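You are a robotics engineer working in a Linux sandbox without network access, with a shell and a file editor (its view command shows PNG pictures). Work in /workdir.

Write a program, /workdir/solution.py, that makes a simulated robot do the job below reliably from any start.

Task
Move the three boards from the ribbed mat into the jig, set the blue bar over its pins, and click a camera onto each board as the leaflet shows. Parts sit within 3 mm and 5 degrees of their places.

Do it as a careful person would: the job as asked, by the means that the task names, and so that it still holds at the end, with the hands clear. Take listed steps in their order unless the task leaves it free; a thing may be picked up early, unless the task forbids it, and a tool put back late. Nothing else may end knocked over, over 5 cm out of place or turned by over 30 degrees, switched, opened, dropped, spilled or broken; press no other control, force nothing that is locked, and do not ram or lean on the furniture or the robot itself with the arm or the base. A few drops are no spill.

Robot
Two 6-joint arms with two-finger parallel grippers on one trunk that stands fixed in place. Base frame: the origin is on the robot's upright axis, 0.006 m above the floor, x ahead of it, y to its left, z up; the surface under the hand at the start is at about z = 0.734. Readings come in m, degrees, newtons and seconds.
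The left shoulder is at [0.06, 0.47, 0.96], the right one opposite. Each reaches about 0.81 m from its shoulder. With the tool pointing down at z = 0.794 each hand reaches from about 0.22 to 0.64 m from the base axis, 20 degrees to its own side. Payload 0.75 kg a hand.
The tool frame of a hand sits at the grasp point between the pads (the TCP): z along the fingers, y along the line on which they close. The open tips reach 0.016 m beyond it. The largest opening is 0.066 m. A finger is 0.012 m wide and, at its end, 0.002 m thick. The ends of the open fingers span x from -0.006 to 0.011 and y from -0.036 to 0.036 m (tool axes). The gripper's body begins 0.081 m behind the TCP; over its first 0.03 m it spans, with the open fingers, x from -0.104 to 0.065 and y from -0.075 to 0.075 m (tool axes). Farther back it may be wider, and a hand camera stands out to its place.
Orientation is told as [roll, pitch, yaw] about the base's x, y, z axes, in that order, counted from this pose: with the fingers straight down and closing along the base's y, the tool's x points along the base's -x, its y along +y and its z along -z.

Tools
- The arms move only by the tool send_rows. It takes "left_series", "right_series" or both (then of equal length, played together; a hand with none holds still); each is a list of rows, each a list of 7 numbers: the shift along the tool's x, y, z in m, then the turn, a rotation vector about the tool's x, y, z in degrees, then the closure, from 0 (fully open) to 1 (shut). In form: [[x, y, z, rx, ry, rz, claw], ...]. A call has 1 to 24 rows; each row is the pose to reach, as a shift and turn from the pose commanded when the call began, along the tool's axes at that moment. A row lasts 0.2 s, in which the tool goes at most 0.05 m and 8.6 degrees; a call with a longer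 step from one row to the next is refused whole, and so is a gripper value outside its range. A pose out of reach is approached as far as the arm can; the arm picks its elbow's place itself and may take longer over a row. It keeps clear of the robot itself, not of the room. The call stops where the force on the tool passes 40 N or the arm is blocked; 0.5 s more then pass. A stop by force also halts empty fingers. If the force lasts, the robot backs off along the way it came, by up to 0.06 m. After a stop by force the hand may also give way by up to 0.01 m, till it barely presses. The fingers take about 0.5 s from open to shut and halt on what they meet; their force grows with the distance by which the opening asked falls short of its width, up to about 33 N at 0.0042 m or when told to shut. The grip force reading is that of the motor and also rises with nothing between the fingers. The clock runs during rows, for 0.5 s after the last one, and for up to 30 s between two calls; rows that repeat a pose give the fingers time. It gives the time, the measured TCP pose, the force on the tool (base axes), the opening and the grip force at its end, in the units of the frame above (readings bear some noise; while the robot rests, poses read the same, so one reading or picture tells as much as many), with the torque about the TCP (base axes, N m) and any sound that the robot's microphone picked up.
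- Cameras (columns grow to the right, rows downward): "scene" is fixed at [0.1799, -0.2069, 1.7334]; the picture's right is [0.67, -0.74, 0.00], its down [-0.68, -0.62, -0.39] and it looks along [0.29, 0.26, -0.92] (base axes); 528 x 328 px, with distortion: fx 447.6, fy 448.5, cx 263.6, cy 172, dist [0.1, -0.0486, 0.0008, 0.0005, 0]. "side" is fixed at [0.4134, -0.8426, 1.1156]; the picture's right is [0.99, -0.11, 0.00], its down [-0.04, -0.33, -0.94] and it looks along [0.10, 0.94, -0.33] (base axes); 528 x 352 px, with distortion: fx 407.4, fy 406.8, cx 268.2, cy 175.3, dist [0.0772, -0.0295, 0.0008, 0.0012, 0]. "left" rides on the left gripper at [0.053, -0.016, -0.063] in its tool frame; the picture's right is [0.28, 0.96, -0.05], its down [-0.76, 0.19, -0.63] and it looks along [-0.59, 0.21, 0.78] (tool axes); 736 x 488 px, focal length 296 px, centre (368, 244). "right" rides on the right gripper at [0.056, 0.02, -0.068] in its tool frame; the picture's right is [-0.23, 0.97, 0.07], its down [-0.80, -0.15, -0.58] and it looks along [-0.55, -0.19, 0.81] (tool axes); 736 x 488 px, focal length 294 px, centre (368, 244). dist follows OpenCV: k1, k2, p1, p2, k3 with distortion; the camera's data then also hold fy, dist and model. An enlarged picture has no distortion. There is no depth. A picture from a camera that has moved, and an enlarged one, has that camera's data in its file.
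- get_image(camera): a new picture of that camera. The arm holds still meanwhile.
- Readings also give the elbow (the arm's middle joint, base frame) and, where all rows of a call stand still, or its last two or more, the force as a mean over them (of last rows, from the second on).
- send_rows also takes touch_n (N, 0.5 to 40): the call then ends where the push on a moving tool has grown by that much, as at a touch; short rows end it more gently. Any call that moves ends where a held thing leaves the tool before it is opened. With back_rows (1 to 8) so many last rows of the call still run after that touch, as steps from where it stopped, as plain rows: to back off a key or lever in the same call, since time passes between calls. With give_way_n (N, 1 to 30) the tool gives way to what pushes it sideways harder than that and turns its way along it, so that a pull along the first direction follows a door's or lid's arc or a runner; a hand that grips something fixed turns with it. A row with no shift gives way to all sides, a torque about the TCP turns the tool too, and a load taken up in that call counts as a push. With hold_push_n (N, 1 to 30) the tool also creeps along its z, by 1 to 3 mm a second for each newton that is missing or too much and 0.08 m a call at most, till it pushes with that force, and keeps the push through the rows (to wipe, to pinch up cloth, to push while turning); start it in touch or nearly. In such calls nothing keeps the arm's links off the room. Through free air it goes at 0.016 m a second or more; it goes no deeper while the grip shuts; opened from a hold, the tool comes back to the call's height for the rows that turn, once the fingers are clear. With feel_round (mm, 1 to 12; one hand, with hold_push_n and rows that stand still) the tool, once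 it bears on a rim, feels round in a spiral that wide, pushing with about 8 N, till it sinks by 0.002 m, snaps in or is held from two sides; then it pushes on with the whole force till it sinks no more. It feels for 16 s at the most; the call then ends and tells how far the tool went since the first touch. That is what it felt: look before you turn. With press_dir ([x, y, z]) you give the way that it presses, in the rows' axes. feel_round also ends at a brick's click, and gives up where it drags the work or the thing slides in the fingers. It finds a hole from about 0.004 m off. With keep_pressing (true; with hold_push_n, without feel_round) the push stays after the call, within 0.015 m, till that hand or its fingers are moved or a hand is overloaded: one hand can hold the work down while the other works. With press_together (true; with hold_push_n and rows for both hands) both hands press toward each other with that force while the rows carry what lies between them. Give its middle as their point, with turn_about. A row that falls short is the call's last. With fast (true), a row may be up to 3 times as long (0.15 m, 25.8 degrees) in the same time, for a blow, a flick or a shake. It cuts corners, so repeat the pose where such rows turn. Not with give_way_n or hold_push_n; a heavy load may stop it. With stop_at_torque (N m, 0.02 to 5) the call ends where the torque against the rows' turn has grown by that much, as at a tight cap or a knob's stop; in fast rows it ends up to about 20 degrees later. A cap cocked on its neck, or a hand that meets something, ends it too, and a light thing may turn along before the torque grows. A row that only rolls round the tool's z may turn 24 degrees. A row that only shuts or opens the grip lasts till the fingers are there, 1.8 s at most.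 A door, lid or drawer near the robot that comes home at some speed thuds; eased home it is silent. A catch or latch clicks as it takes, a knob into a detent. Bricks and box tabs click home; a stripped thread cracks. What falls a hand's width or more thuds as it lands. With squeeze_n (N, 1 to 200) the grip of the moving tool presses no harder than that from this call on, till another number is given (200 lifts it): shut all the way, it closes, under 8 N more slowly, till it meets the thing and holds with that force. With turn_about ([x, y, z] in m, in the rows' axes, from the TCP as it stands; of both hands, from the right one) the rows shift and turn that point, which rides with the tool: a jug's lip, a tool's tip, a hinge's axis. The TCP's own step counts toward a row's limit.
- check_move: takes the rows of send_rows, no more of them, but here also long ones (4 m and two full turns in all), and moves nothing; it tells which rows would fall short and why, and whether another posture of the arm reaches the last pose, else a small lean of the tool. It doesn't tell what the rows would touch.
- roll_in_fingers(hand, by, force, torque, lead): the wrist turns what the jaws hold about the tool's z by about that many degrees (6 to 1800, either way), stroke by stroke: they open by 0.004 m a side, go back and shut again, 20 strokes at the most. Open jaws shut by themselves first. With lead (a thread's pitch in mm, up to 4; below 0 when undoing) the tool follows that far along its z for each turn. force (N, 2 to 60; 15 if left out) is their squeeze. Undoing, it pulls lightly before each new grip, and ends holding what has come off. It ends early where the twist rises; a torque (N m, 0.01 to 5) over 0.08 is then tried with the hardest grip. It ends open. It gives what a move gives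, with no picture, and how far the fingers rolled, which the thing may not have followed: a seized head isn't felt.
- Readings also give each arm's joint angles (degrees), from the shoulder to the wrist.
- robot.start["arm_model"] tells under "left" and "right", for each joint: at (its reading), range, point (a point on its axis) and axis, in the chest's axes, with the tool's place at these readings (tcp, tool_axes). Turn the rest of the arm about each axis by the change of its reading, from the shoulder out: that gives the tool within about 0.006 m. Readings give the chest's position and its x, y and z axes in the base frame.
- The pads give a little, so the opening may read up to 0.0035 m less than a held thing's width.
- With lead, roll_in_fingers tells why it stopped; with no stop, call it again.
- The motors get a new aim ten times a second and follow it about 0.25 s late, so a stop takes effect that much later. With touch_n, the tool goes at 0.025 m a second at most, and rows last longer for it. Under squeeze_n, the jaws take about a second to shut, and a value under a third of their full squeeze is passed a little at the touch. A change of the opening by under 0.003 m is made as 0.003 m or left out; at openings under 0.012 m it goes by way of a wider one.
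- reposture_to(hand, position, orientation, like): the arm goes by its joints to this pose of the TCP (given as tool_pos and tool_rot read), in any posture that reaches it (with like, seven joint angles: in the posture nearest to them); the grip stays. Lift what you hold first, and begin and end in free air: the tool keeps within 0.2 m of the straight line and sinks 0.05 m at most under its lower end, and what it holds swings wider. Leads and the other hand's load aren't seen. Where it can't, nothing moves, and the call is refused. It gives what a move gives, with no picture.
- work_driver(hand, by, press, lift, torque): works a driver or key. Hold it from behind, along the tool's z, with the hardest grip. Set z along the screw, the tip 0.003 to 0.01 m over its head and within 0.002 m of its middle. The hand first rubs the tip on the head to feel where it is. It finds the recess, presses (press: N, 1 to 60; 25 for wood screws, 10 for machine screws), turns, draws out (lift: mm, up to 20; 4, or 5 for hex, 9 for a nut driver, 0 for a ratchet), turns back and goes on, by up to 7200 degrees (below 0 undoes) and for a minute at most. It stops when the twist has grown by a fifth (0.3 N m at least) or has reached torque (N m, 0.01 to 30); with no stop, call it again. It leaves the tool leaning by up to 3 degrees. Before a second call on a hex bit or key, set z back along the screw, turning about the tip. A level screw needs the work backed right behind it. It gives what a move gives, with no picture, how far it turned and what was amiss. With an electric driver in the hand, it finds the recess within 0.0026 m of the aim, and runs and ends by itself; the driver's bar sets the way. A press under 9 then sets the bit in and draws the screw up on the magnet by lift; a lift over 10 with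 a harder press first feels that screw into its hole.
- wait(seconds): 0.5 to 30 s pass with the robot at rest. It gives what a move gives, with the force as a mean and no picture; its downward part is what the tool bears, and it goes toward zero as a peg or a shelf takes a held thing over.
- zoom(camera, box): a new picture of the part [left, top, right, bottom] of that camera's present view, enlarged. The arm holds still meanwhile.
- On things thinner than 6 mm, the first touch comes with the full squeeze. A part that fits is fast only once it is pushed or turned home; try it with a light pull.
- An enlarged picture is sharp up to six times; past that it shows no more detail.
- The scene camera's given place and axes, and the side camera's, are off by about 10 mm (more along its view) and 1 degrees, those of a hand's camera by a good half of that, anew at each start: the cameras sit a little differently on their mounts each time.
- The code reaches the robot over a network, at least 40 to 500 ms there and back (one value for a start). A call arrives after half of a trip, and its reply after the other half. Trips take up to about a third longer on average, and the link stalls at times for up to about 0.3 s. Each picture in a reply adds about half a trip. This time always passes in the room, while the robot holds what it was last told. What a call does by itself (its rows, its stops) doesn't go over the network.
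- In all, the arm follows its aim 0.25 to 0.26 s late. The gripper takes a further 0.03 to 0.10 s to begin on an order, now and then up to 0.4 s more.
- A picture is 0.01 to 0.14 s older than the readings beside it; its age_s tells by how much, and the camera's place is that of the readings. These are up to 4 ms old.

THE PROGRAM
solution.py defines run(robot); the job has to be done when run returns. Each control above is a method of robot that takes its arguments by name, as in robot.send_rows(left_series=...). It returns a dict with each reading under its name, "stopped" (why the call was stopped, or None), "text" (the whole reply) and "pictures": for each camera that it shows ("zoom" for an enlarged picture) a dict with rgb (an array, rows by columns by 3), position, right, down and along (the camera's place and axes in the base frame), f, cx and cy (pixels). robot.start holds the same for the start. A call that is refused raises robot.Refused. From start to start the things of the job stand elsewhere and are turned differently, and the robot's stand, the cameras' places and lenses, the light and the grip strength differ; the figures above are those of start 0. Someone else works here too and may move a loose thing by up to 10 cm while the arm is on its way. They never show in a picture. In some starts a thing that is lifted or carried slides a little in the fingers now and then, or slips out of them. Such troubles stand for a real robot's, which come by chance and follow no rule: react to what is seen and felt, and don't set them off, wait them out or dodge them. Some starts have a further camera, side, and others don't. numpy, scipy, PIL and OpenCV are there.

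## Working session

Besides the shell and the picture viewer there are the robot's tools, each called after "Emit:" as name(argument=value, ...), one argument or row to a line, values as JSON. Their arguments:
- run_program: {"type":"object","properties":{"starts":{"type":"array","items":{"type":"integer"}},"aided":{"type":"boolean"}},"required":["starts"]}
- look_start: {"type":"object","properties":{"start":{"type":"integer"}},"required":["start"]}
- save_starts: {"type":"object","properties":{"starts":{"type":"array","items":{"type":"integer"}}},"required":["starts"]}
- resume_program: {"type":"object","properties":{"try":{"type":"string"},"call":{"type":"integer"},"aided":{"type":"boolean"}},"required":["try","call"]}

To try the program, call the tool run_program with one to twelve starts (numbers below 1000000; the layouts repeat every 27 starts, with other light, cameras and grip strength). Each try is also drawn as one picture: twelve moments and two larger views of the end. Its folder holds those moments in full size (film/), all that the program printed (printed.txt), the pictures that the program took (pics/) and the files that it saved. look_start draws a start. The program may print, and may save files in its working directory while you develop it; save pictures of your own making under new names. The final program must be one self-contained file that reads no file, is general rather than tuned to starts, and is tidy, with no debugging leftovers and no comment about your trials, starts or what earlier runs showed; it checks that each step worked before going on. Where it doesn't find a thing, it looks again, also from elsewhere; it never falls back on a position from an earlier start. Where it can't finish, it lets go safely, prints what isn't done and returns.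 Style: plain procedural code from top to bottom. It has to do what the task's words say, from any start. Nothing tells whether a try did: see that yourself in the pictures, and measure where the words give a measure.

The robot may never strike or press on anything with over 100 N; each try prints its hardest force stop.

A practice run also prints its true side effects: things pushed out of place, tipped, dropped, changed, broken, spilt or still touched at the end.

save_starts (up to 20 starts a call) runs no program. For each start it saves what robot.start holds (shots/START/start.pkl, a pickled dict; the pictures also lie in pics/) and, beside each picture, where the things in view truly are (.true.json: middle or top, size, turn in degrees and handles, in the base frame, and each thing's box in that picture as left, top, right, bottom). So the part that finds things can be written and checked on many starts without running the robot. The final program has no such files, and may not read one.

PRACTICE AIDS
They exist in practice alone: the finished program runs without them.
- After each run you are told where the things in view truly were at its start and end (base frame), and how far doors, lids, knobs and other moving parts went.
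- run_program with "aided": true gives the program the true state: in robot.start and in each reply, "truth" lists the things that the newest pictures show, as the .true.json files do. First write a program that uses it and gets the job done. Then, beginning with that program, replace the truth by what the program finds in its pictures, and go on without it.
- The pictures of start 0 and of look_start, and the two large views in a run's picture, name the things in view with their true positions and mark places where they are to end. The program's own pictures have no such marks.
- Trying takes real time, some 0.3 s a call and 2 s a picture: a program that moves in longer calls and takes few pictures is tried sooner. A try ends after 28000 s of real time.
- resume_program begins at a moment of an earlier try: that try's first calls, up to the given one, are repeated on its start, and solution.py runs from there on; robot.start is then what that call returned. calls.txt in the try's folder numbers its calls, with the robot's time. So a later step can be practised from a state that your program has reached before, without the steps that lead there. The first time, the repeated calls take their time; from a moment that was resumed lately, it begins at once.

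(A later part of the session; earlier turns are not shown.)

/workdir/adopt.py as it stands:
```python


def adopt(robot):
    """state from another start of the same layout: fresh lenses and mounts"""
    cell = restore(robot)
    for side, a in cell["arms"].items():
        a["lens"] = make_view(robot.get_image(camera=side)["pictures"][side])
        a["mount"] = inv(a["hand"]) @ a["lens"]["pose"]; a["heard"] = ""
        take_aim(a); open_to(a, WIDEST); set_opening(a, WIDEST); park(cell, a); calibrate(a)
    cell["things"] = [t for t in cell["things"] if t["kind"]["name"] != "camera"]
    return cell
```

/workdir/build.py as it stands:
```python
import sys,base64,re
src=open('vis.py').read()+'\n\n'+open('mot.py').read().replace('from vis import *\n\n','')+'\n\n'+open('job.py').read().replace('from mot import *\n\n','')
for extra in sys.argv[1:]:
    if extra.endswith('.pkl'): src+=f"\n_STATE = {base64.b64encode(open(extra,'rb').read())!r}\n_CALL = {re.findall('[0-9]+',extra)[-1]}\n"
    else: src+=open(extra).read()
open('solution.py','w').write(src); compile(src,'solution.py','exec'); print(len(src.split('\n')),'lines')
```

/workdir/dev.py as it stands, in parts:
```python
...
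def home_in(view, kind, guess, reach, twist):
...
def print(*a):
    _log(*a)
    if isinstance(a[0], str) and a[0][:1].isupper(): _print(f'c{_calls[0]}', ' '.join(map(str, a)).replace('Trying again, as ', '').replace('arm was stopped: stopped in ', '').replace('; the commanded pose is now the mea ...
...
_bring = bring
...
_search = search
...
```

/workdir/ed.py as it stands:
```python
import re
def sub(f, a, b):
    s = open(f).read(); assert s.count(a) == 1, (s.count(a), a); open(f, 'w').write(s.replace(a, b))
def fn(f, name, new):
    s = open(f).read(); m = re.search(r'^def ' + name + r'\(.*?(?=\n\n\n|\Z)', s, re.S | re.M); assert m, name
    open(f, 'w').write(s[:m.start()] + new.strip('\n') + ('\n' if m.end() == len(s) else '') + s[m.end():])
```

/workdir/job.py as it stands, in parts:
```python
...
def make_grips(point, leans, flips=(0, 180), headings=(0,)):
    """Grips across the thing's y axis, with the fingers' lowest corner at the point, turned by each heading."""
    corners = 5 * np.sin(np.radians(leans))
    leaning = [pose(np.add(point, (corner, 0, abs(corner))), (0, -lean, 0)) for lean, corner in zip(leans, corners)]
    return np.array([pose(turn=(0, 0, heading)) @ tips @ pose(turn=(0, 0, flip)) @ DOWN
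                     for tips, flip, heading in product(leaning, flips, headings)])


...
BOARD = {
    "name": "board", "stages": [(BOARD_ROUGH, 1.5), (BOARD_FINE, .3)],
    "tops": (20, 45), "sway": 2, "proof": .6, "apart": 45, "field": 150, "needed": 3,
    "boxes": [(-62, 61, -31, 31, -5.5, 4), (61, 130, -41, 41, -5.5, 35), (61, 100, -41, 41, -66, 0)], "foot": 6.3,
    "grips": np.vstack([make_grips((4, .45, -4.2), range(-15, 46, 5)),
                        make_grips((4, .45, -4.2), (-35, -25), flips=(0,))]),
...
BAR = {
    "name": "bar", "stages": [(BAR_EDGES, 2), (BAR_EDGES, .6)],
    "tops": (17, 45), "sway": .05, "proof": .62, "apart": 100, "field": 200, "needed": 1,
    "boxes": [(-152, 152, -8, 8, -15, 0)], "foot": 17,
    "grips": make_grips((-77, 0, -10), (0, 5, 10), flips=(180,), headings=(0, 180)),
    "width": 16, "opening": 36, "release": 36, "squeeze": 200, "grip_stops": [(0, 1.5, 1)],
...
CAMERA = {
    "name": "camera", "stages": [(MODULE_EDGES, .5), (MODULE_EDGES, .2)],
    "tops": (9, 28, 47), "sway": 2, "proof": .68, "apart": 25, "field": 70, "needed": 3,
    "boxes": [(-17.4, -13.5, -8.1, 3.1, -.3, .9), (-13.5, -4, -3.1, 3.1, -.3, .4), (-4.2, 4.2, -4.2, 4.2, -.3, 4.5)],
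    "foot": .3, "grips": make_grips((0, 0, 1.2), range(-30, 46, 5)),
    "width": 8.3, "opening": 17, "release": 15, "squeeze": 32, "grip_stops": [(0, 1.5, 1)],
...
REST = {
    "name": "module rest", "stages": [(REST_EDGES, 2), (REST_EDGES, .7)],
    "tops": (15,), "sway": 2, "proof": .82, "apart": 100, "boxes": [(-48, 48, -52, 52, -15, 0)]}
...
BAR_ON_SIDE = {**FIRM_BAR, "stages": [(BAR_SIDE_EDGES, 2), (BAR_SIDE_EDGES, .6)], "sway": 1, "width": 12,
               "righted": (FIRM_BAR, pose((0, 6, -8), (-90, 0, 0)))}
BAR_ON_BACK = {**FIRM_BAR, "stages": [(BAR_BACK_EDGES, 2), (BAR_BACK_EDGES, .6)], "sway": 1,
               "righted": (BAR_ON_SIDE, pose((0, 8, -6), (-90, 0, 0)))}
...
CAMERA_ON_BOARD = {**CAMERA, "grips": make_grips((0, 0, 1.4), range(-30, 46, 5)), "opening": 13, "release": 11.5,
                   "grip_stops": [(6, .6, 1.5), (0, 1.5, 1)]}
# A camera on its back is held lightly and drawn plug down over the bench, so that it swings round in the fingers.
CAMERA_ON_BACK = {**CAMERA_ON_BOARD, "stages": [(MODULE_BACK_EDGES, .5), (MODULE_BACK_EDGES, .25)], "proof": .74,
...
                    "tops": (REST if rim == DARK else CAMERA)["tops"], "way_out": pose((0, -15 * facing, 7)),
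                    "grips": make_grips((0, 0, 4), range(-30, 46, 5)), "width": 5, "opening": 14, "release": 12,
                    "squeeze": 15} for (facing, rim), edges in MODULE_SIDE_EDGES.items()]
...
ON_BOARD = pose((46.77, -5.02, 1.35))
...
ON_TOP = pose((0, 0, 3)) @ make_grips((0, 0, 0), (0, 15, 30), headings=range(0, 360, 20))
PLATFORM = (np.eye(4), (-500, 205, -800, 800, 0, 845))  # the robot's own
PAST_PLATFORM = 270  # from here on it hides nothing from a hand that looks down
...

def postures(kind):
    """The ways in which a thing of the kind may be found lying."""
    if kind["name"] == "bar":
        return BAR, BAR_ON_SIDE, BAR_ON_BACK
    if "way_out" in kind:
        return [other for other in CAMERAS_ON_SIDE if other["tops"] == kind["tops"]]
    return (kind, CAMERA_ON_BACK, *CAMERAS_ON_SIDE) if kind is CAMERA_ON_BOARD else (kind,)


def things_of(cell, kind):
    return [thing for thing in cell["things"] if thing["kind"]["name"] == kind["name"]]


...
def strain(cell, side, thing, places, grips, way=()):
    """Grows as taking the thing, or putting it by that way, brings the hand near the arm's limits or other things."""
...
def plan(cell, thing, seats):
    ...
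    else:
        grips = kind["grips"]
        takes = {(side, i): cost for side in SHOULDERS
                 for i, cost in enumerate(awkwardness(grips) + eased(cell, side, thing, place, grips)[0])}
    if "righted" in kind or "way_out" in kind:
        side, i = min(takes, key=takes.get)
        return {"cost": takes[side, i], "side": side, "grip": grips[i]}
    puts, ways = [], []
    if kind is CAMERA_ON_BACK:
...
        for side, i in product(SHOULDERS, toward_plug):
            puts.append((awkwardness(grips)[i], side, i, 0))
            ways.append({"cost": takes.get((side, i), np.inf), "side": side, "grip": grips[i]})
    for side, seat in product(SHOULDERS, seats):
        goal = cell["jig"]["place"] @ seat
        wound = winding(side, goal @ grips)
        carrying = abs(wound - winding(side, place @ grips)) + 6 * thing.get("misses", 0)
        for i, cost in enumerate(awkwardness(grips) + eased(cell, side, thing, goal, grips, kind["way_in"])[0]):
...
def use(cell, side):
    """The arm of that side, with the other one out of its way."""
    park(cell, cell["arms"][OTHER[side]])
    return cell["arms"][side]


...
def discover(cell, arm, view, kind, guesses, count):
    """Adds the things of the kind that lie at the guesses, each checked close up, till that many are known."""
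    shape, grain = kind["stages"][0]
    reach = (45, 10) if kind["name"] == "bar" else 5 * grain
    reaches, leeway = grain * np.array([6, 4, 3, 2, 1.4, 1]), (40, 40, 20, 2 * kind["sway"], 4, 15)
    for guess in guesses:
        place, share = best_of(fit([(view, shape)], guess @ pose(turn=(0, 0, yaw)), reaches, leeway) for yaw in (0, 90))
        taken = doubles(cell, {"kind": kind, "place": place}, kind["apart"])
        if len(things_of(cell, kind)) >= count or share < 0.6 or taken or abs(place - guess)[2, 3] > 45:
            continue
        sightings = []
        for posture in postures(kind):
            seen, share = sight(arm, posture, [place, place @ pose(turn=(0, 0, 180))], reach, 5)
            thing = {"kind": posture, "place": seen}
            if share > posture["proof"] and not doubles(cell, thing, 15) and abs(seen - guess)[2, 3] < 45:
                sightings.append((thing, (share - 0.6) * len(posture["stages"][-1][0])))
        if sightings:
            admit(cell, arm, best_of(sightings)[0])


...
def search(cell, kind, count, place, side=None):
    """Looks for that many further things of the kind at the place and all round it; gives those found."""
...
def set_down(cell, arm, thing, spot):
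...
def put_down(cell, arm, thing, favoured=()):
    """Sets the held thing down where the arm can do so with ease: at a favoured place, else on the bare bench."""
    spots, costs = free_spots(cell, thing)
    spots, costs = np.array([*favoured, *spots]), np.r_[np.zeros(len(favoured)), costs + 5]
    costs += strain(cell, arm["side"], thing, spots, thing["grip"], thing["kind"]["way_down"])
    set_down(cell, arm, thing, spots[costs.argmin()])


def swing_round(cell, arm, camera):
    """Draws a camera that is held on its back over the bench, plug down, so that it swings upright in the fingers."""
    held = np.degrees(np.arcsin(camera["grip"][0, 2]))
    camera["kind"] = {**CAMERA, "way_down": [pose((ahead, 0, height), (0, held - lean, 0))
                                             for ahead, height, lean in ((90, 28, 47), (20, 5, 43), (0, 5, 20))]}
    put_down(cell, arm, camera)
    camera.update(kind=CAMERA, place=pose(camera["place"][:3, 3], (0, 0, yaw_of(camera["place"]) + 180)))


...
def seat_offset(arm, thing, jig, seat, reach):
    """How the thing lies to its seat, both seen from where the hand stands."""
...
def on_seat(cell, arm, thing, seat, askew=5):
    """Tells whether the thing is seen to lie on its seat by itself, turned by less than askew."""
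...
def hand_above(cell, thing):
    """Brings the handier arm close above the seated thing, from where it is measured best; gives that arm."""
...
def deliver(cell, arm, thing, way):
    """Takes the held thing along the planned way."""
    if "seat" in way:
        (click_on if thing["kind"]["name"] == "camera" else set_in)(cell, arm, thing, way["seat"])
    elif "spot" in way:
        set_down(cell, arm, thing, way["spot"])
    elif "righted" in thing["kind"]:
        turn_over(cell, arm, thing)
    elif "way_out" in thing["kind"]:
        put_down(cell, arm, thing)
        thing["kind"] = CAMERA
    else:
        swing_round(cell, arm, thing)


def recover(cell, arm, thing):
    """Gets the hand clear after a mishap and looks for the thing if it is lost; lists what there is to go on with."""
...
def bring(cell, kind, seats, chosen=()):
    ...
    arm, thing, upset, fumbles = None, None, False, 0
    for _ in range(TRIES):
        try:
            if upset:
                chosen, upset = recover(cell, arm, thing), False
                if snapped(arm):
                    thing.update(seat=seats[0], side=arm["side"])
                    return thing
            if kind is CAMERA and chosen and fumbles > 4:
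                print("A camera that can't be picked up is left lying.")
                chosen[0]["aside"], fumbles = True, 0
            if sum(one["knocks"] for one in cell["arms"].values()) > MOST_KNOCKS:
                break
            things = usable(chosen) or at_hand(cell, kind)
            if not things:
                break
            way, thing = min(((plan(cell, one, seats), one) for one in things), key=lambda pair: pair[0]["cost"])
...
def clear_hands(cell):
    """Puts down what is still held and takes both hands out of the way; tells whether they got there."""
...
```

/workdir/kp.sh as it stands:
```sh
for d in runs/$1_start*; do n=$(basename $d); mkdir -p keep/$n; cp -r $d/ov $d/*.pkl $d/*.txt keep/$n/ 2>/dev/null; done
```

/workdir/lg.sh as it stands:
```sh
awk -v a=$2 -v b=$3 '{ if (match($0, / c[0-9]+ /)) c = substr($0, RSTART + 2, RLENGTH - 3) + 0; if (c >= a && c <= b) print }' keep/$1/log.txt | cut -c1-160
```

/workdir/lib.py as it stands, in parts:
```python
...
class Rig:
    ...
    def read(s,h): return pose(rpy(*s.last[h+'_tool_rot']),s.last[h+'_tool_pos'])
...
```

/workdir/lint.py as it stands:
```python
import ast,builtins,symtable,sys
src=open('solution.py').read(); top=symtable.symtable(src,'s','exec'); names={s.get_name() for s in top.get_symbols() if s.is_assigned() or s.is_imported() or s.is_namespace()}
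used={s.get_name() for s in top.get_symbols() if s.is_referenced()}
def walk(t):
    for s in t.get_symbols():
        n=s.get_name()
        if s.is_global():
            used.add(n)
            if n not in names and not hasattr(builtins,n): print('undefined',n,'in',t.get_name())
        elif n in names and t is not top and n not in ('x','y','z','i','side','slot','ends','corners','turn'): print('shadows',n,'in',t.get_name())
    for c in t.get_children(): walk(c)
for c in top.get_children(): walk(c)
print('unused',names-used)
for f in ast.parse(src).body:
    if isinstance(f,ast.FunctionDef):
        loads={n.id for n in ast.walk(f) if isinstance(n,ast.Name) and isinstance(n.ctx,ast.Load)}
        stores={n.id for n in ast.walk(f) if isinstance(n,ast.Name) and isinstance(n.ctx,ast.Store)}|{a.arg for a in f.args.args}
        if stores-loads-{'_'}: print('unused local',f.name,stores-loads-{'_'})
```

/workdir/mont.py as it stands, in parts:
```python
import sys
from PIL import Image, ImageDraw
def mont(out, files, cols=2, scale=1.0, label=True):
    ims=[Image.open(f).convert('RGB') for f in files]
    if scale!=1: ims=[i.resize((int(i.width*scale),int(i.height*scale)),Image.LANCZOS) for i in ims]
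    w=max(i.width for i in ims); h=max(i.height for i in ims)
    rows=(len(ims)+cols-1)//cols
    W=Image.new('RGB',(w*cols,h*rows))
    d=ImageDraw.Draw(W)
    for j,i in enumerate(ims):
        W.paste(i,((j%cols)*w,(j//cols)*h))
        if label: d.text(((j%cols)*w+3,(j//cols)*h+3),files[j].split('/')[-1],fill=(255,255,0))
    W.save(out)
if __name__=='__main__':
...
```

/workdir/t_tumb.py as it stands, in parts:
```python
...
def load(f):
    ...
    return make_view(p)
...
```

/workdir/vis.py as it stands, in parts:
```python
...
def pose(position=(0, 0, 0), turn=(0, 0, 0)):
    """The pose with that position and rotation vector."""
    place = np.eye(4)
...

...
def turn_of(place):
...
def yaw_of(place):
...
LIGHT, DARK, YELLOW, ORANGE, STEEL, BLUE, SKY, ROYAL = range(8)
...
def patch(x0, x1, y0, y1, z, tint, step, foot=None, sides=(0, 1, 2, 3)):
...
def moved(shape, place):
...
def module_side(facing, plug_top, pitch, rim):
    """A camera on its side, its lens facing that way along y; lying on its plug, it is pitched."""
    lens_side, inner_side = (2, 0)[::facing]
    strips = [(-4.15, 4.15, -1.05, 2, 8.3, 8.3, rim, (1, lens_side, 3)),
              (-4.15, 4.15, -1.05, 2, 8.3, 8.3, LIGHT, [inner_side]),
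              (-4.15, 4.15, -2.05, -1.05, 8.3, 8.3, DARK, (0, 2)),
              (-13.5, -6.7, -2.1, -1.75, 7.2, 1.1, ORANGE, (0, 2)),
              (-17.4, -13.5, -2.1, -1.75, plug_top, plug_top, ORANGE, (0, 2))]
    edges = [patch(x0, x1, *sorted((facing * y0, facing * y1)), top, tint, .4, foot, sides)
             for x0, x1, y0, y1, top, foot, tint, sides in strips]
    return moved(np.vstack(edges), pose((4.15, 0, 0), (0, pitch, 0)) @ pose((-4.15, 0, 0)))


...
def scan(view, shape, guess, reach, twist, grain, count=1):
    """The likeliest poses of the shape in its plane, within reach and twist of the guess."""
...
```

View /workdir/v/a.png

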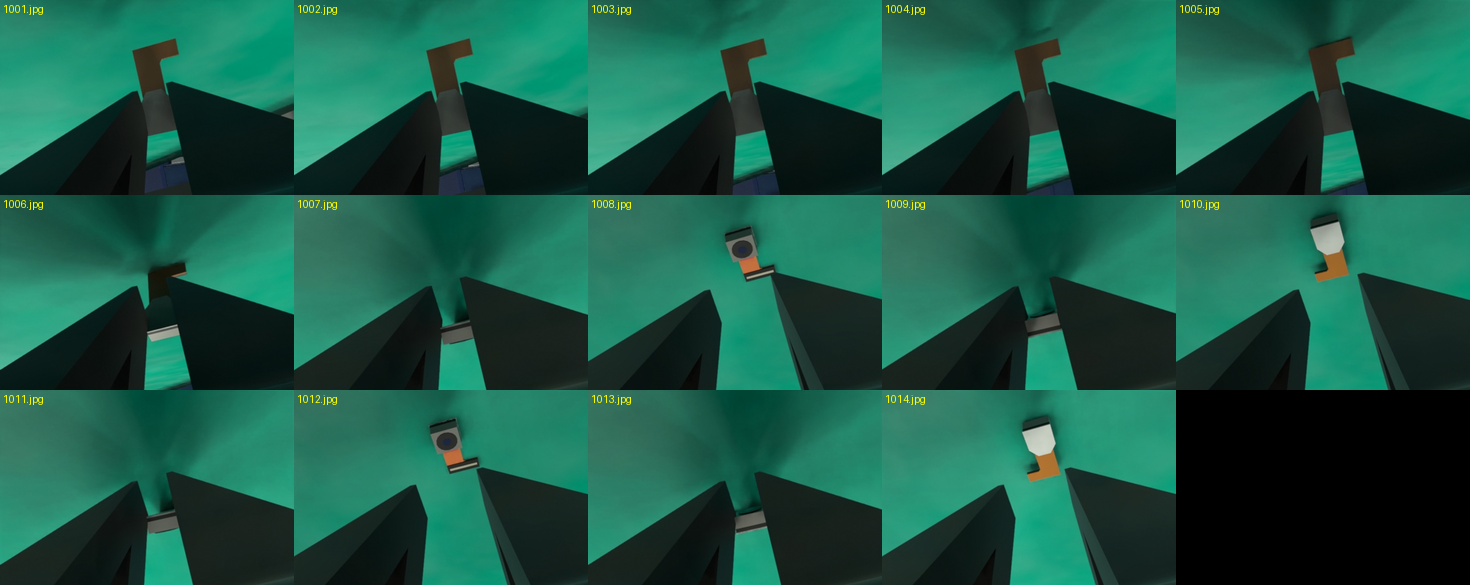

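```bash
cd /workdir; python - <<'E'
import pickle,glob,re,numpy as np
d=[];e=[]
for run in glob.glob('keep/1[23][247]_start*'):
    try: log=open(run+'/log.txt').read()
    except: continue
    if run.startswith('keep/137'): continue
    m=re.search(r'== state (\d+) click_on',log)
    if not m: continue
    s=pickle.load(open(f'{run}/state{m[1]}.pkl','rb'))
    t=[t for t in s['things'] if 'grip' in t][0]
    d.append(round(t['place'][2,3]-s['bench']-16.3,1))
print(sorted(map(float,d)))
E
```

```text
[-22.6, -18.4, -18.0, -17.7, -17.4, -17.4, -17.3, -16.7, -16.6, -15.8, -15.4, -15.1, -15.0, -13.8, -13.7, -13.1, -13.1, -12.4, -11.2, -9.9, -8.8, -2.4, -1.8, -1.1, -1.1, -0.7, -0.5, -0.4, -0.3, -0.3, 0.8, 0.9, 8.0, 11.5]
```

```bash
cd /workdir && cat > e10.py <<'E'
from ed import *
sub('job.py', '((90, 28, 47), (20, 5, 43), (0, 5, 20))', '((100, 28, 47), (20, 1, 43), (0, 3, 20))')
sub('job.py', '''            if "seat" in way:
                fumbles = 0
''', '''            if thing["kind"]["stages"] is kind["stages"]:
                fumbles = 0
''')
sub('job.py', 'fumbles > 4', 'fumbles > 5')
E
python e10.py; python build.py dev.py keep/132_start2104/state536.pkl x_rest.py
```

```text
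1850 lines
```

Emit:
resume_program(
  try="136_start2131",
  call=461,
)

```text
start 2131: the program ran to its end; ended at 1068 s after 95 calls; force stops 0; side effects: cam module d is still touched; picture: runs/139_start2131/film.png
truly, at the start (base frame, m): terminal board middle [0.507, 0.274, 0.761], turned 63.0 degrees; terminal board middle [0.464, 0.189, 0.761], turned 81.0 degrees; terminal board middle [0.466, 0.077, 0.761], turned 82.0 degrees; hold-down bar middle [0.332, -0.301, 0.75], turned 74.0 degrees; scanner camera module middle [0.479, -0.419, 0.759], turned 106.0 degrees; scanner camera module middle [0.495, -0.467, 0.759], turned -74.0 degrees; scanner camera module middle [0.533, -0.402, 0.759], turned -88.0 degrees; scanner camera module middle [0.539, -0.448, 0.759], turned 97.0 degrees; third receipt printer middle [0.371, 0.091, 0.766], turned to -12.9 degrees (shut 0.0, open 40.0); second receipt printer middle [0.37, 0.205, 0.766], turned to -12.9 degrees (shut 0.0, open 40.0); ribbed foam mat middle [0.508, 0.168, 0.749], turned -111.0 degrees; first receipt printer middle [0.422, 0.319, 0.766], turned to -12.9 degrees (shut 0.0, open 40.0); module rest middle [0.512, -0.434, 0.749], turned -71.0 degrees
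truly, at the end (base frame, m): terminal board middle [0.515, -0.189, 0.765], turned -97.0 degrees; terminal board middle [0.527, -0.098, 0.765], turned -97.0 degrees; terminal board middle [0.504, -0.281, 0.765], turned -97.0 degrees; hold-down bar middle [0.468, -0.183, 0.775], turned 83.0 degrees; scanner camera module middle [0.565, -0.111, 0.769], turned -98.0 degrees; scanner camera module middle [0.494, -0.471, 0.759], turned -74.0 degrees; scanner camera module middle [0.534, -0.402, 0.759], turned -87.0 degrees; scanner camera module middle [0.377, -0.089, 0.745], turned -126.0 degrees; second receipt printer middle [0.62, -0.108, 0.777], turned to -0.0 degrees (shut 0.0, open 40.0); first receipt printer middle [0.609, -0.198, 0.777], turned to -0.0 degrees (shut 0.0, open 40.0); ribbed foam mat middle [0.51, 0.167, 0.749], turned -110.0 degrees; third receipt printer middle [0.597, -0.291, 0.777], turned to -0.0 degrees (shut 0.0, open 40.0); module rest middle [0.513, -0.434, 0.749], turned -70.0 degrees; camera leaflet middle [0.784, -0.269, 0.874], turned -95.0 degrees
truly, parts that move: third receipt printer turns from 0 (shut) to 40 (open) degrees: -12.9 at the start, -85 to 2.5 on the way, -0 at the end; second receipt printer turns from 0 (shut) to 40 (open) degrees: -12.9 at the start, -85 to 4.1 on the way, -0 at the end; first receipt printer turns from 0 (shut) to 40 (open) degrees: -12.9 at the start, -85 to 10.7 on the way, -0 at the end
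c551 Rest [ 500.  -445.   747.8] [ 524.7 -430.3  780.3] 747.93732495839
c557 Upright [array([ 495.1, -471.6,  757.5]), array([ 532.2, -401.2,  751.5])]
c568 Found [(array([ 516.7, -457.5,  747.8]), 5)]
c572 the camera was not seen where it was expected
"kind"]["name"] == "camera" else set_in)(cell, arm, thing, way["seat"])
    ~~~~~~~~~~~~~~~~~~~~~~~~~~~~~~~~~~~~~~~~~~~~~~~~~~~~~~~~~~~^^^^^^^^^^^^^^^^^^^^^^^^^^^^^^^
  File "solution.py", line 1849, in click_on
    raise KeyError('upright and in the fingers')
KeyError: 'upright and in the fingers'

real 115 cpu 28
```

```bash
cd /workdir && sh kp.sh 139; sh lg.sh 139_start2131 558 640 | grep -v -E "nudge|File|~|\^" | cut -c1-110 | head -50; python mont.py v/a.png 5 0.4 $(grep -E "camera5? (approach|grasp|check_hold)" keep/139_start2131/log.txt | sed -E 's/ *#([0-9]+) .*/keep\/139_start2131\/ov\/\1.jpg/' | head -15)
```

```text
  #4 c560 camera5 discover r1.75 q0.52 d[-0.  -2.2 -5.7] [4.8 0.3 2.6]
  #5 c561 camera5 discover r1.75 q0.44 d[ 2.1 -1.2 -5.3] [  -1.3    7.1 -169.6]
  #6 c562 camera5 discover r1.75 q0.40 d[0.4 0.  0. ] [-0.8 -0.2 -0.2]
  #7 c563 camera5 discover r1.75 q0.23 d[-1.5  1.   2. ] [-4.6  0.6 -4.6]
  #8 c564 camera5 discover r1.75 q0.45 d[-0.6  0.8  2.3] [-1.7 -3.9  0.5]
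  #9 c565 camera5 discover r1.75 q0.30 d[1.2 0.5 0. ] [   0.1   -1.  -176. ]
  #10 c566 camera5 discover r1.75 q0.61 d[ 1.9 -4.4 -7.2] [  -0.8   -3.4 -173.7]
  #11 c567 camera5 discover r1.75 q0.92 d[-0.   0.1 -0.1] [-0.3  0.7 -0.7]
admit c568 camera w5 [ 516.7 -457.5  747.8] card q0.04
Found [(array([ 516.7, -457.5,  747.8]), 5)]
plan camera [ 516.7 -457.5  747.8] cost 0.3 right lean -15 normal 
  #12 c570 camera5 approach r32 q0.75 d[ -2.5  -3.5 -12.2] [-1.2 -0.  -0.8]
  #13 c572 camera5 approach r8 q0.54 d[  6.9  -5.3 -11.8] [-2.6 -0.1 -0.4]
Trying again, as the camera was not seen where it was expected
  #14 c577 camera5 discover r1.75 q0.47 d[-0.7  3.   7.3] [-1.2  3.5 -1.8]
  #15 c578 camera5 discover r1.75 q0.29 d[-1.5  4.   8.6] [-0.7  0.1 -3.9]
  #16 c579 camera5 discover r1.75 q0.50 d[0.5 2.4 6. ] [-1.  -0.2 -0.6]
  #17 c580 camera5 discover r1.75 q0.27 d[-2.5  1.   1.1] [-0.1  3.9 -5.9]
  #18 c581 camera5 discover r1.75 q0.50 d[-0.3 -0.5 -1.1] [-0.7  3.6 -2.1]
  #19 c582 camera5 discover r1.75 q0.35 d[1.8 2.8 5.8] [   0.2   -0.1 -175.6]
  #20 c583 camera5 discover r1.75 q0.60 d[ 1.8 -0.4  0. ] [  -0.4   -0.9 -174.3]
  #21 c584 camera5 discover r1.75 q0.89 d[0.1 0.1 0.1] [-0.1 -0.2 -0.6]
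admit c585 camera w5 [ 517.9 -458.4  743.7] card q0.04
plan camera [ 517.9 -458.4  743.7] cost 0.4 right lean -15 normal 
  #22 c587 camera5 approach r32 q0.77 d[ 0.9 -0.9 -1.6] [-1.4 -0.  -0.5]
  #23 c589 camera5 approach r8 q0.68 d[-2.  -2.2 15.1] [-7.7 -0.2  0.2]
  #24 c591 camera5 approach r4 q0.84 d[ 5.4 -2.3 -9.5] [-6.4  0.   2.2]
  #25 c594 camera5 approach r2 q0.74 d[ 1.3 -1.1 -0.1] [ 0.9 -0.   0. ]
  #26 c598 camera5 grasp r3 q0.73 d[ 1.1 -1.7 -0.2] [ 1.  -0.2  0.2]
  snap 1001
before let_go [ 379.7 -106.   743.5] 4.0
    out c614 moved [ 6.5 13.   6.5] F[-1.9, -2.8, 0.7] w12.0 g0.1
    out c615 moved [ 0.4  0.3 32.4] F[1.3, 0.8, -1.0] w12.0 g0.0
plan camera [ 381.5 -106.3  737.9] cost 2.9 right lean 25 flip 
  #27 c620 camera approach r32 q0.91 d[7.  5.8 6.4] [ -2.   -1.1 -12.2]
  #28 c622 camera approach r8 q0.99 d[-3.2  3.4  2.2] [-1.4 -0.9 -0.2]
  #29 c624 camera approach r4 q0.99 d[-0.8  1.3  0.7] [-0.2 -0.1 -0.1]
  #30 c626 camera approach r2 q0.99 d[-0.1  0.5  0. ] [ 0.  -0.1  0.1]
  #31 c630 camera grasp r3 q0.90 d[-0.7  0.7 -0.2] [ 0.1 -0.  -0. ]
Traceback (most recent call last):
KeyError: 'upright and in the fingers'
```

View /workdir/v/a.png

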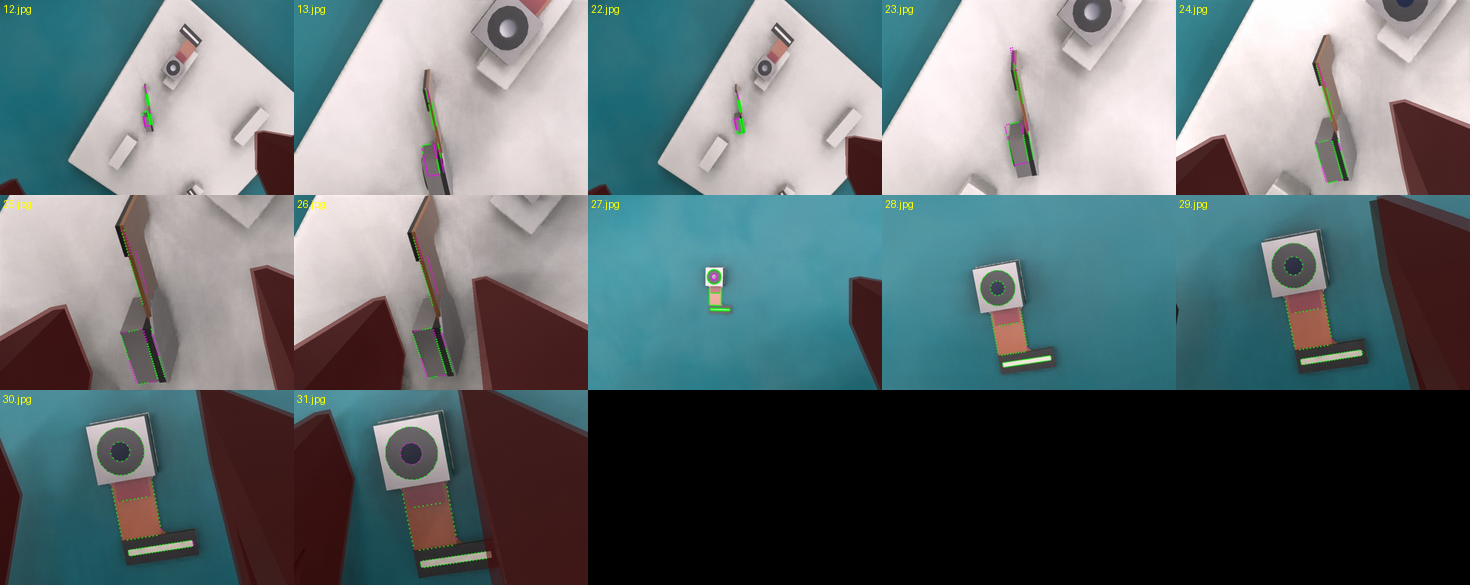

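```bash
cd /workdir; cat > t_side4.py <<'E'
import pickle, re, sys
from job import *
np.set_printoptions(suppress=True, precision=1, linewidth=200)
data=[]
for n in (11,12,13,21,22,23,24,25,26):
    v,k,g,r,t,_,p,s=pickle.load(open(f'keep/139_start2131/ov/{n}.pkl','rb'))
    v['rgb']=np.float32(cv2.imdecode(v['rgb'],1)); v['open']=cv2.imdecode(v['open'],0); data.append((n,v,k,g,r,t))
def shape(facing, plug_top, pitch, foot, back):
    lens_side, inner_side = (2, 0)[::facing]
    strips = [(-4.15, 4.15, -1.05, 2, 8.3, foot, DARK, (1, lens_side, 3)),
              (-4.15, 4.15, -1.05, 2, 8.3, 8.3, LIGHT, [inner_side]),
              (-4.15, 4.15, -2.05, -1.05, 8.3, 8.3, DARK, (0, 2)),
              (-13.5, -6.7, -2.1, -1.75, 7.2, 1.1, ORANGE, (0, 2)),
              (-17.4, -13.5, -2.1, -1.75, plug_top, plug_top if not back else plug_top-11.1, ORANGE, (0, 2))]
    if back>1: strips.append((-4.15, 4.15, -2.2, 2, 8.3, 0, DARK, [inner_side]))
    edges = [patch(x0, x1, *sorted((facing * y0, facing * y1)), top, tint, .4, foot, sides)
             for x0, x1, y0, y1, top, foot, tint, sides in strips]
    return moved(np.vstack(edges), pose((4.15, 0, 0), (0, pitch, 0)) @ pose((-4.15, 0, 0)))
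for foot,back in ((8.3,0),(0,0),(0,1),(0,2)):
    e=shape(-1,7.2,12.5,foot,back)
    res=[home_in(v,{**k,'stages':[(e,.35),(e,.22)]},g,r,t) for n,v,k,g,r,t in data]
    print(foot,back,' '.join(f"{100*s:3.0f}/{p[2,3]:.0f}" for p,s in res))
E
python t_side4.py
cat adopt.py > x_beside.py; cat >> x_beside.py <<'E'


def _run(robot):
    cell = adopt(robot)
    boards = sorted(things_of(cell, BOARD), key=lambda t: -t['seat'][1, 3])
    for b in boards[:1]: cell['things'].append({'kind': CAMERA, 'seat': b['seat'] @ ON_BOARD, 'place': cell['jig']['place'] @ b['seat'] @ ON_BOARD})
    seat = boards[1]['seat'] @ ON_BOARD
    found = _search(cell, CAMERA_ON_BOARD, 1, cell['jig']['place'] @ seat, 'right'); t = found[0]; t['seat'] = seat
    arm = hand_above(cell, t); del t['seat']; seat_offset(arm, t, cell['jig'], seat, 32)
    camera = _bring(cell, CAMERA, [seat], found)
    print('Seated', on_seat(cell, cell['arms'][camera['side']], dict(camera), camera['seat']))


_grasp = grasp
def grasp(cell, arm, thing, grip):
    kind = thing['kind']; thing['kind'] = {**kind, 'take_tilts': CAMERA['put_tilts']}
    try: _grasp(cell, arm, thing, grip)
    finally: thing['kind'] = kind
_oc = off_centre
def off_centre(thing, seat):
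    d = inv(thing['place']) @ seat; print('Off', d[:3, 3], yaw_of(d))
    return _oc(thing, seat) @ pose(turn=(0, 0, np.clip(yaw_of(d), -15, 15)))
E
python build.py dev.py keep/132_start2105/state376.pkl x_beside.py
```

```text
8.3 0  92/748  79/752  54/723  89/744  77/742  68/757  84/748  74/748  73/748
0 0  88/748  79/748  66/746  89/744  77/742  78/756  88/751  70/748  71/748
0 1  89/748  78/736  70/745  88/744  82/743  69/742  82/748  71/748  68/748
0 2  86/748  78/757  65/744  80/744  77/753  71/750  85/752  70/745  70/746
1848 lines
```

Emit:
resume_program(
  try="136_start2132",
  call=435,
)

```text
start 2132: the program ran to its end; ended at 4205 s after 2745 calls; force stops 0; side effects: none; picture: runs/140_start2132/film.png
truly, at the start (base frame, m): terminal board middle [0.376, 0.375, 0.76], turned 92.0 degrees; terminal board middle [0.395, 0.284, 0.76], turned 99.0 degrees; terminal board middle [0.418, 0.162, 0.76], turned 111.0 degrees; hold-down bar middle [0.406, -0.052, 0.749], turned -87.0 degrees; scanner camera module middle [0.479, -0.276, 0.758], turned -85.0 degrees; scanner camera module middle [0.497, -0.324, 0.758], turned -74.0 degrees; scanner camera module middle [0.531, -0.26, 0.758], turned -81.0 degrees; scanner camera module middle [0.546, -0.307, 0.758], turned -72.0 degrees; third receipt printer middle [0.328, 0.129, 0.765], turned to -12.8 degrees (shut 0.0, open 40.0); second receipt printer middle [0.3, 0.27, 0.765], turned to -12.9 degrees (shut 0.0, open 40.0); ribbed foam mat middle [0.421, 0.278, 0.747], turned -81.0 degrees; first receipt printer middle [0.28, 0.373, 0.765], turned to -12.8 degrees (shut 0.0, open 40.0); module rest middle [0.514, -0.291, 0.748], turned -71.0 degrees
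truly, at the end (base frame, m): terminal board middle [0.544, 0.086, 0.764], turned -86.0 degrees; terminal board middle [0.557, -0.097, 0.764], turned -86.0 degrees; terminal board middle [0.551, -0.005, 0.764], turned -86.0 degrees; hold-down bar middle [0.502, -0.009, 0.774], turned -86.0 degrees; scanner camera module middle [0.584, 0.082, 0.768], turned -85.0 degrees; scanner camera module middle [0.586, -0.013, 0.771], turned -78.0 degrees; module rest middle [0.514, -0.291, 0.748], turned -71.0 degrees; carton of sim holders middle [0.824, -0.331, 0.878], turned -94.0 degrees; carton of aerial films middle [0.824, -0.327, 0.823], turned -89.0 degrees; carton of coin cells middle [0.823, -0.323, 0.768], turned -84.0 degrees; ribbed foam mat middle [0.422, 0.278, 0.747], turned -81.0 degrees; second receipt printer middle [0.651, -0.09, 0.776], turned to -0.0 degrees (shut 0.0, open 40.0); carton of flex cables middle [0.893, -0.493, 0.768], turned -85.0 degrees; third receipt printer middle [0.645, 0.001, 0.776], turned to -0.0 degrees (shut 0.0, open 40.0)
truly, parts that move: third receipt printer turns from 0 (shut) to 40 (open) degrees: -12.8 at the start, -85 to 0.9 on the way, -0 at the end; second receipt printer turns from 0 (shut) to 40 (open) degrees: -12.9 at the start, -85 to 0.9 on the way, -0 at the end; first receipt printer turns from 0 (shut) to 40 (open) degrees: -12.8 at the start, -85 to 0.3 on the way, -0 at the end
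c403 Off [-3.4 -4.6 -0.2] -3.2701505542419422
c425 the camera is not in the fingers
c441 Off [-14.1  -6.5  10. ] -27.133011843530515
c456 the hand did not get to its goal
c469 Off [-13.6  -5.6   9.8] -27.776481293515154
c477 the hand did not get to its goal
c490 Off [-12.9  -6.    8.8] -26.65740437703316
c498 the hand did not get to its goal
c511 Off [-11.6  -5.6   8. ] -28.21309324300469
c519 the hand did not get to its goal
c532 Off [-9.5 -6.4  5.8] -22.90398307674091
c540 the hand did not get to its goal
c553 A camera that can't be picked up is left lying.
c565 Off [199.7 267.   15.1] -14.468399230296361
c589 Off [220.9  37.4  23.2] -5.7909313402701885
c673 the camera did not snap in
c836 Off [14.3  3.2 -2.8] -6.082207889903803
c853 the hand did not get to its goal
c1019 Off [16.2  3.8 -3.8] -5.85829681992074
c1043 the hand did not get to its goal
c1195 Off [15.8  3.8 -3.6] -6.224416729870431
c1203 the hand did not get to its goal
c1373 Off [14.9  3.6 -2.7] -5.915650634404981
c1392 the hand did not get to its goal
c1569 Off [14.6  3.4 -2.6] -5.926318495247918
c1597 the hand did not get to its goal
c1775 Off [14.1  3.4 -2.6] -5.90276763761398
c1803 the hand did not get to its goal
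c1973 A camera that can't be picked up is left lying.
c1986 Off [161.9 258.   16.6] -17.19609819188567
c2011 Off [226.9   8.   24.3] -5.961437266901153
c2080 the camera does not go home
c2136 the camera does not go home
c2147 Off [180.7 -93.9  22.8] -15.71516380612992
c2220 the camera does not go home
c2273 the camera does not go home
c2327 the camera does not go home
c2338 Off [ 156.9 -103.1   24.7] -16.122746301814505
c2385 the camera is not seen on its seat
c3054 A camera was not found again near where it was lost.
run(_Robot(robot))
         ~~~~^^^^^^^^^^^^^^^
  File "solution.py", line 1835, in _run
    camera = _bring(cell, CAMERA, [seat], found)
  File "solution.py", line 1564, in bring
    raise Mishap(f"no {kind['name']} could be put in its place")
<run_path>.Mishap: no camera could be put in its place

real 4348 cpu 1285
```

```bash
cd /workdir; cat > e11.py <<'E'
from ed import *
sub('vis.py', '(-4.15, 4.15, -1.05, 2, 8.3, 8.3, rim, (1, lens_side, 3))', '(-4.15, 4.15, -1.05, 2, 8.3, 8.3 * (rim == LIGHT), rim, (1, lens_side, 3))')
fn('job.py', 'postures', '''def postures(kind):
    """The ways in which a thing of the kind may be found lying; for a fallen camera, the given one comes first."""
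    if kind["name"] == "bar":
        return BAR, BAR_ON_SIDE, BAR_ON_BACK
    if kind["name"] == "camera" and kind is not CAMERA:
        return sorted((CAMERA_ON_BOARD, CAMERA_ON_BACK, *CAMERAS_ON_SIDE), key=lambda other: other is not kind)
    return (kind,)
''')
sub('job.py', '''                sightings.append((thing, (share - 0.6) * len(posture["stages"][-1][0])))
''', '''                sightings.append((thing, (share - 0.6) * len(posture["stages"][-1][0])))
            if kind["name"] == "camera" and not sightings:
                break
''')
sub('job.py', '''    if kind is CAMERA_ON_BACK:
        seats,''', '''    if kind["stages"] is CAMERA_ON_BACK["stages"]:
        seats,''')
fn('job.py', 'swing_round', '''def swing_round(cell, arm, camera):
    """Draws a camera that is held on its back over the bench, plug down, so that it swings upright in the fingers."""
    held = np.degrees(np.arcsin(camera["grip"][0, 2]))
    way = [pose((ahead, 0, height), (0, held - lean, 0)) for ahead, height, lean in SWING]
    camera["kind"] = {**CAMERA_ON_BACK, "way_down": way}
    put_down(cell, arm, camera)
    camera.update(kind=CAMERA, place=camera["place"] @ pose(turn=(0, 180, 0) - turn_of(way[-1])))
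''')
sub('job.py', '''PLATFORM = (np.eye(4)''', '''SWING = [(100, 28, 47), (20, 1, 43), (0, 3, 20)]  # way still to go, height, lean of the hand
PLATFORM = (np.eye(4)''')
sub('job.py', '# A camera on its back is held lightly and drawn plug down over the bench, so that it swings round in the fingers.', '# A camera on its back is held lightly, so that it can swing round in the fingers.')
E
python e11.py; cat > t_fp.py <<'E'
import pickle, re, glob, time
from job import *
res={i:[] for i in range(3)}; t0=time.time()
for run in sorted(glob.glob('keep/1[23][247]_start*')):
    if run.startswith('keep/137') or time.time()-t0>150: continue
    try: ns=re.findall(r'#(\d+) c\d+ camera discover r\S+ q(?:0.9|1)',open(run+'/log.txt').read())[:2]
    except: continue
    for n in ns:
        try: v,k,g,r,t,_,p,s=pickle.load(open(f'{run}/ov/{n}.pkl','rb'))
        except: continue
        v['rgb']=np.float32(cv2.imdecode(v['rgb'],1)); v['open']=cv2.imdecode(v['open'],0)
        for i,kind in enumerate((CAMERA_ON_BACK,*CAMERAS_ON_SIDE[:2])):
            c=scan(v,kind['stages'][0][0],p,10,180,.35,1)[0]
            res[i].append(round(home_in(v,kind,[c,c@pose(turn=(0,0,180))],1.75,5)[1],2))
for i in res: print(i,len(res[i]),[float(x) for x in sorted(res[i])[-6:]])
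E
python t_fp.py; python build.py; python lint.py; diff job_136.py job.py; diff vis_136.py vis.py
```

```text
0 67 [0.52, 0.52, 0.53, 0.53, 0.58, 0.6]
1 67 [0.43, 0.44, 0.45, 0.48, 0.49, 0.51]
2 67 [0.45, 0.46, 0.48, 0.48, 0.49, 0.51]
1666 lines
shadows facing in module_side
shadows plug_top in module_side
shadows pitch in module_side
shadows rim in module_side
shadows edges in module_side
shadows edges in count_shown
shadows facing in silhouette
shadows rim in scan
shadows facing in scan
shadows rim in genexpr
shadows edges in shape_from
shadows edges in jog
shadows edges in home_in
shadows edges in sight
shadows pitch in locate
shadows edges in crosswise_edges
shadows facing in overlook
shadows edges in lookout
shadows edges in loaded_jig
unused {'module_side', 'run'}
87a88
> # A camera on its back is held lightly, so that it can swing round in the fingers.
89c90
<                   "release": 15}
---
>                   "apart": 15, "grips": make_grips((0, 0, .7), range(-40, 46, 5)), "release": 15, "squeeze": 6}
91,93c92,96
< CAMERAS_ON_SIDE = [{**CAMERA, "stages": [(edges, .35), (edges, .22)], "proof": .76, "width": 5, "squeeze": 15,
<                     "grips": make_grips((0, 0, 4), range(-30, 46, 5)), "opening": 14, "release": 12,
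<                     "way_out": pose((0, -15 * facing, 7))} for facing, edges in MODULE_SIDE_EDGES.items()]
---
> # Its head looks dark on the white rest and light elsewhere.
> CAMERAS_ON_SIDE = [{**CAMERA, "stages": [(edges, .35), (edges, .22)], "proof": .76, "apart": 15,
>                     "tops": (REST if rim == DARK else CAMERA)["tops"], "way_out": pose((0, -15 * facing, 7)),
>                     "grips": make_grips((0, 0, 4), range(-30, 46, 5)), "width": 5, "opening": 14, "release": 12,
>                     "squeeze": 15} for (facing, rim), edges in MODULE_SIDE_EDGES.items()]
100a104
> SWING = [(100, 28, 47), (20, 1, 43), (0, 3, 20)]  # way still to go, height, lean of the hand
118c122
<     """The ways in which a thing of the kind may be found lying."""
---
>     """The ways in which a thing of the kind may be found lying; for a fallen camera, the given one comes first."""
121c125,127
<     return (kind, CAMERA_ON_BACK, *CAMERAS_ON_SIDE) if kind is CAMERA_ON_BOARD else (kind,)
---
>     if kind["name"] == "camera" and kind is not CAMERA:
>         return sorted((CAMERA_ON_BOARD, CAMERA_ON_BACK, *CAMERAS_ON_SIDE), key=lambda other: other is not kind)
>     return (kind,)
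230c236
<     if "righted" in kind or "way_out" in kind or kind is CAMERA_ON_BACK:
---
>     if "righted" in kind or "way_out" in kind:
233a240,244
>     if kind["stages"] is CAMERA_ON_BACK["stages"]:
>         seats, toward_plug = [], np.flatnonzero(grips[:, 0, 2] < -0.53)
>         for side, i in product(SHOULDERS, toward_plug):
>             puts.append((awkwardness(grips)[i], side, i, 0))
>             ways.append({"cost": takes.get((side, i), np.inf), "side": side, "grip": grips[i]})
410a422,423
>             if kind["name"] == "camera" and not sightings:
>                 break
626a640,648
> def swing_round(cell, arm, camera):
>     """Draws a camera that is held on its back over the bench, plug down, so that it swings upright in the fingers."""
>     held = np.degrees(np.arcsin(camera["grip"][0, 2]))
>     way = [pose((ahead, 0, height), (0, held - lean, 0)) for ahead, height, lean in SWING]
>     camera["kind"] = {**CAMERA_ON_BACK, "way_down": way}
>     put_down(cell, arm, camera)
>     camera.update(kind=CAMERA, place=camera["place"] @ pose(turn=(0, 180, 0) - turn_of(way[-1])))
> 
> 
839c861
<         put_aside(cell, arm, thing)
---
>         swing_round(cell, arm, thing)
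870c892
<             if kind is CAMERA and chosen and fumbles > 4:
---
>             if kind is CAMERA and chosen and fumbles > 5:
888c910,911
<             fumbles = 0
---
>             if thing["kind"]["stages"] is kind["stages"]:
>                 fumbles = 0
98c98
< def module_side(facing, plug_top, pitch):
---
> def module_side(facing, plug_top, pitch, rim):
100c100,103
<     strips = [(-4.15, 4.15, -1.05, 2, 8.3, 8.3, LIGHT, range(4)), (-4.15, 4.15, -2.05, -1.05, 8.3, 8.3, DARK, (0, 2)),
---
>     lens_side, inner_side = (2, 0)[::facing]
>     strips = [(-4.15, 4.15, -1.05, 2, 8.3, 8.3 * (rim == LIGHT), rim, (1, lens_side, 3)),
>               (-4.15, 4.15, -1.05, 2, 8.3, 8.3, LIGHT, [inner_side]),
>               (-4.15, 4.15, -2.05, -1.05, 8.3, 8.3, DARK, (0, 2)),
149c152,153
< MODULE_SIDE_EDGES = {1: module_side(1, 12.2, 0), -1: module_side(-1, 7.2, 12.5)}
---
> MODULE_SIDE_EDGES = {(facing, rim): module_side(facing, plug_top, pitch, rim)
>                      for rim in (DARK, LIGHT) for facing, plug_top, pitch in ((1, 12.2, 0), (-1, 7.2, 12.5))}
```

```bash
cd /workdir && cat > e12.py <<'E'
from ed import *
sub('job.py', 'place=camera["place"] @ pose(turn=(0, 180, 0) - turn_of(way[-1])))', 'place=pose(camera["place"][:3, 3], (0, 0, yaw_of(camera["place"]) + 180)))')
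sub('job.py', 'if kind is CAMERA and chosen and fumbles > 5:', 'if kind is CAMERA and chosen and "grip" not in chosen[0] and fumbles > 5:')
E
python e12.py; cat adopt.py > x_full.py; cat >> x_full.py <<'E'


_call = call
def call(*a, **k):
    if _calls[0] > _CALL + 380: raise KeyError('cap')
    return _call(*a, **k)


def _run(robot):
    cell = adopt(robot)
    boards = sorted(things_of(cell, BOARD), key=lambda t: -t['seat'][1, 3])
    for b in boards[:2]: cell['things'].append({'kind': CAMERA, 'seat': b['seat'] @ ON_BOARD, 'place': cell['jig']['place'] @ b['seat'] @ ON_BOARD})
    _search(cell, CAMERA, 1, things_of(cell, REST)[0]['place'])
    t = _search(cell, CAMERA_ON_BOARD, 1, pose((473, -289, 745)), 'right')[0]
    arm = use(cell, 'right'); spot = cell['jig']['place'] @ boards[2]['seat'] @ pose((10, 0, 2.5))
    grips = make_grips((0, 0, .7), (15,)); g = grips[np.argmin(strain(cell, 'right', t, t['place'], grips) + strain(cell, 'right', t, spot, grips))]
    grasp(cell, arm, t, g); set_down(cell, arm, t, spot); arm['heard'] = ''
    found = recover(cell, arm, t)
    print('Found', [(t['place'][:3, 3], t['kind'] is CAMERA_ON_BACK) for t in found])
    camera = _bring(cell, CAMERA, [boards[2]['seat'] @ ON_BOARD], found)
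    print('Seated', on_seat(cell, cell['arms'][camera['side']], dict(camera), camera['seat'])); clear_hands(cell)
E
python build.py dev.py keep/132_start2103/state542.pkl x_full.py
```

```text
1850 lines
```

Emit:
resume_program(
  try="136_start2130",
  call=564,
)

```text
start 2130: the program ran to its end; ended at 1590 s after 171 calls; force stops 0; side effects: none; picture: runs/141_start2130/film.png
truly, at the start (base frame, m): terminal board middle [0.526, 0.36, 0.752], turned 95.0 degrees; terminal board middle [0.563, 0.25, 0.752], turned 99.0 degrees; terminal board middle [0.544, 0.154, 0.752], turned -71.0 degrees; hold-down bar middle [0.38, -0.06, 0.741], turned -93.0 degrees; scanner camera module middle [0.461, -0.276, 0.75], turned -137.0 degrees; scanner camera module middle [0.422, -0.308, 0.75], turned -141.0 degrees; scanner camera module middle [0.495, -0.311, 0.75], turned 38.0 degrees; scanner camera module middle [0.457, -0.346, 0.75], turned -153.0 degrees; second receipt printer middle [0.467, 0.237, 0.757], turned to -12.9 degrees (shut 0.0, open 40.0); module rest middle [0.459, -0.31, 0.74], turned -138.0 degrees; first receipt printer middle [0.431, 0.351, 0.757], turned to -12.9 degrees (shut 0.0, open 40.0); third receipt printer middle [0.633, 0.185, 0.764], turned to 0.0 degrees (shut 0.0, open 40.0); ribbed foam mat middle [0.584, 0.256, 0.739], turned -86.0 degrees
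truly, at the end (base frame, m): terminal board middle [0.561, 0.013, 0.756], turned -85.0 degrees; terminal board middle [0.569, -0.079, 0.756], turned -85.0 degrees; terminal board middle [0.576, -0.172, 0.756], turned -86.0 degrees; hold-down bar middle [0.52, -0.084, 0.766], turned -85.0 degrees; scanner camera module middle [0.601, 0.008, 0.76], turned -88.0 degrees; scanner camera module middle [0.609, -0.083, 0.76], turned -85.0 degrees; scanner camera module middle [0.496, -0.312, 0.75], turned 39.0 degrees; scanner camera module middle [0.616, -0.176, 0.76], turned -86.0 degrees; module rest middle [0.459, -0.31, 0.74], turned -138.0 degrees
truly, parts that move: second receipt printer turns from 0 (shut) to 40 (open) degrees: -12.9 at the start, -12.9 to -0 on the way, -0 at the end; first receipt printer turns from 0 (shut) to 40 (open) degrees: -12.9 at the start, -12.9 to -0 on the way, -0 at the end; third receipt printer turns from 0 (shut) to 40 (open) degrees: 0 at the start, -0.3 to 0 on the way, -0 at the end
c606 Found [(array([ 584.1, -164.3,  766.5]), True)]
c710 Seated True
real 306 cpu 36
```

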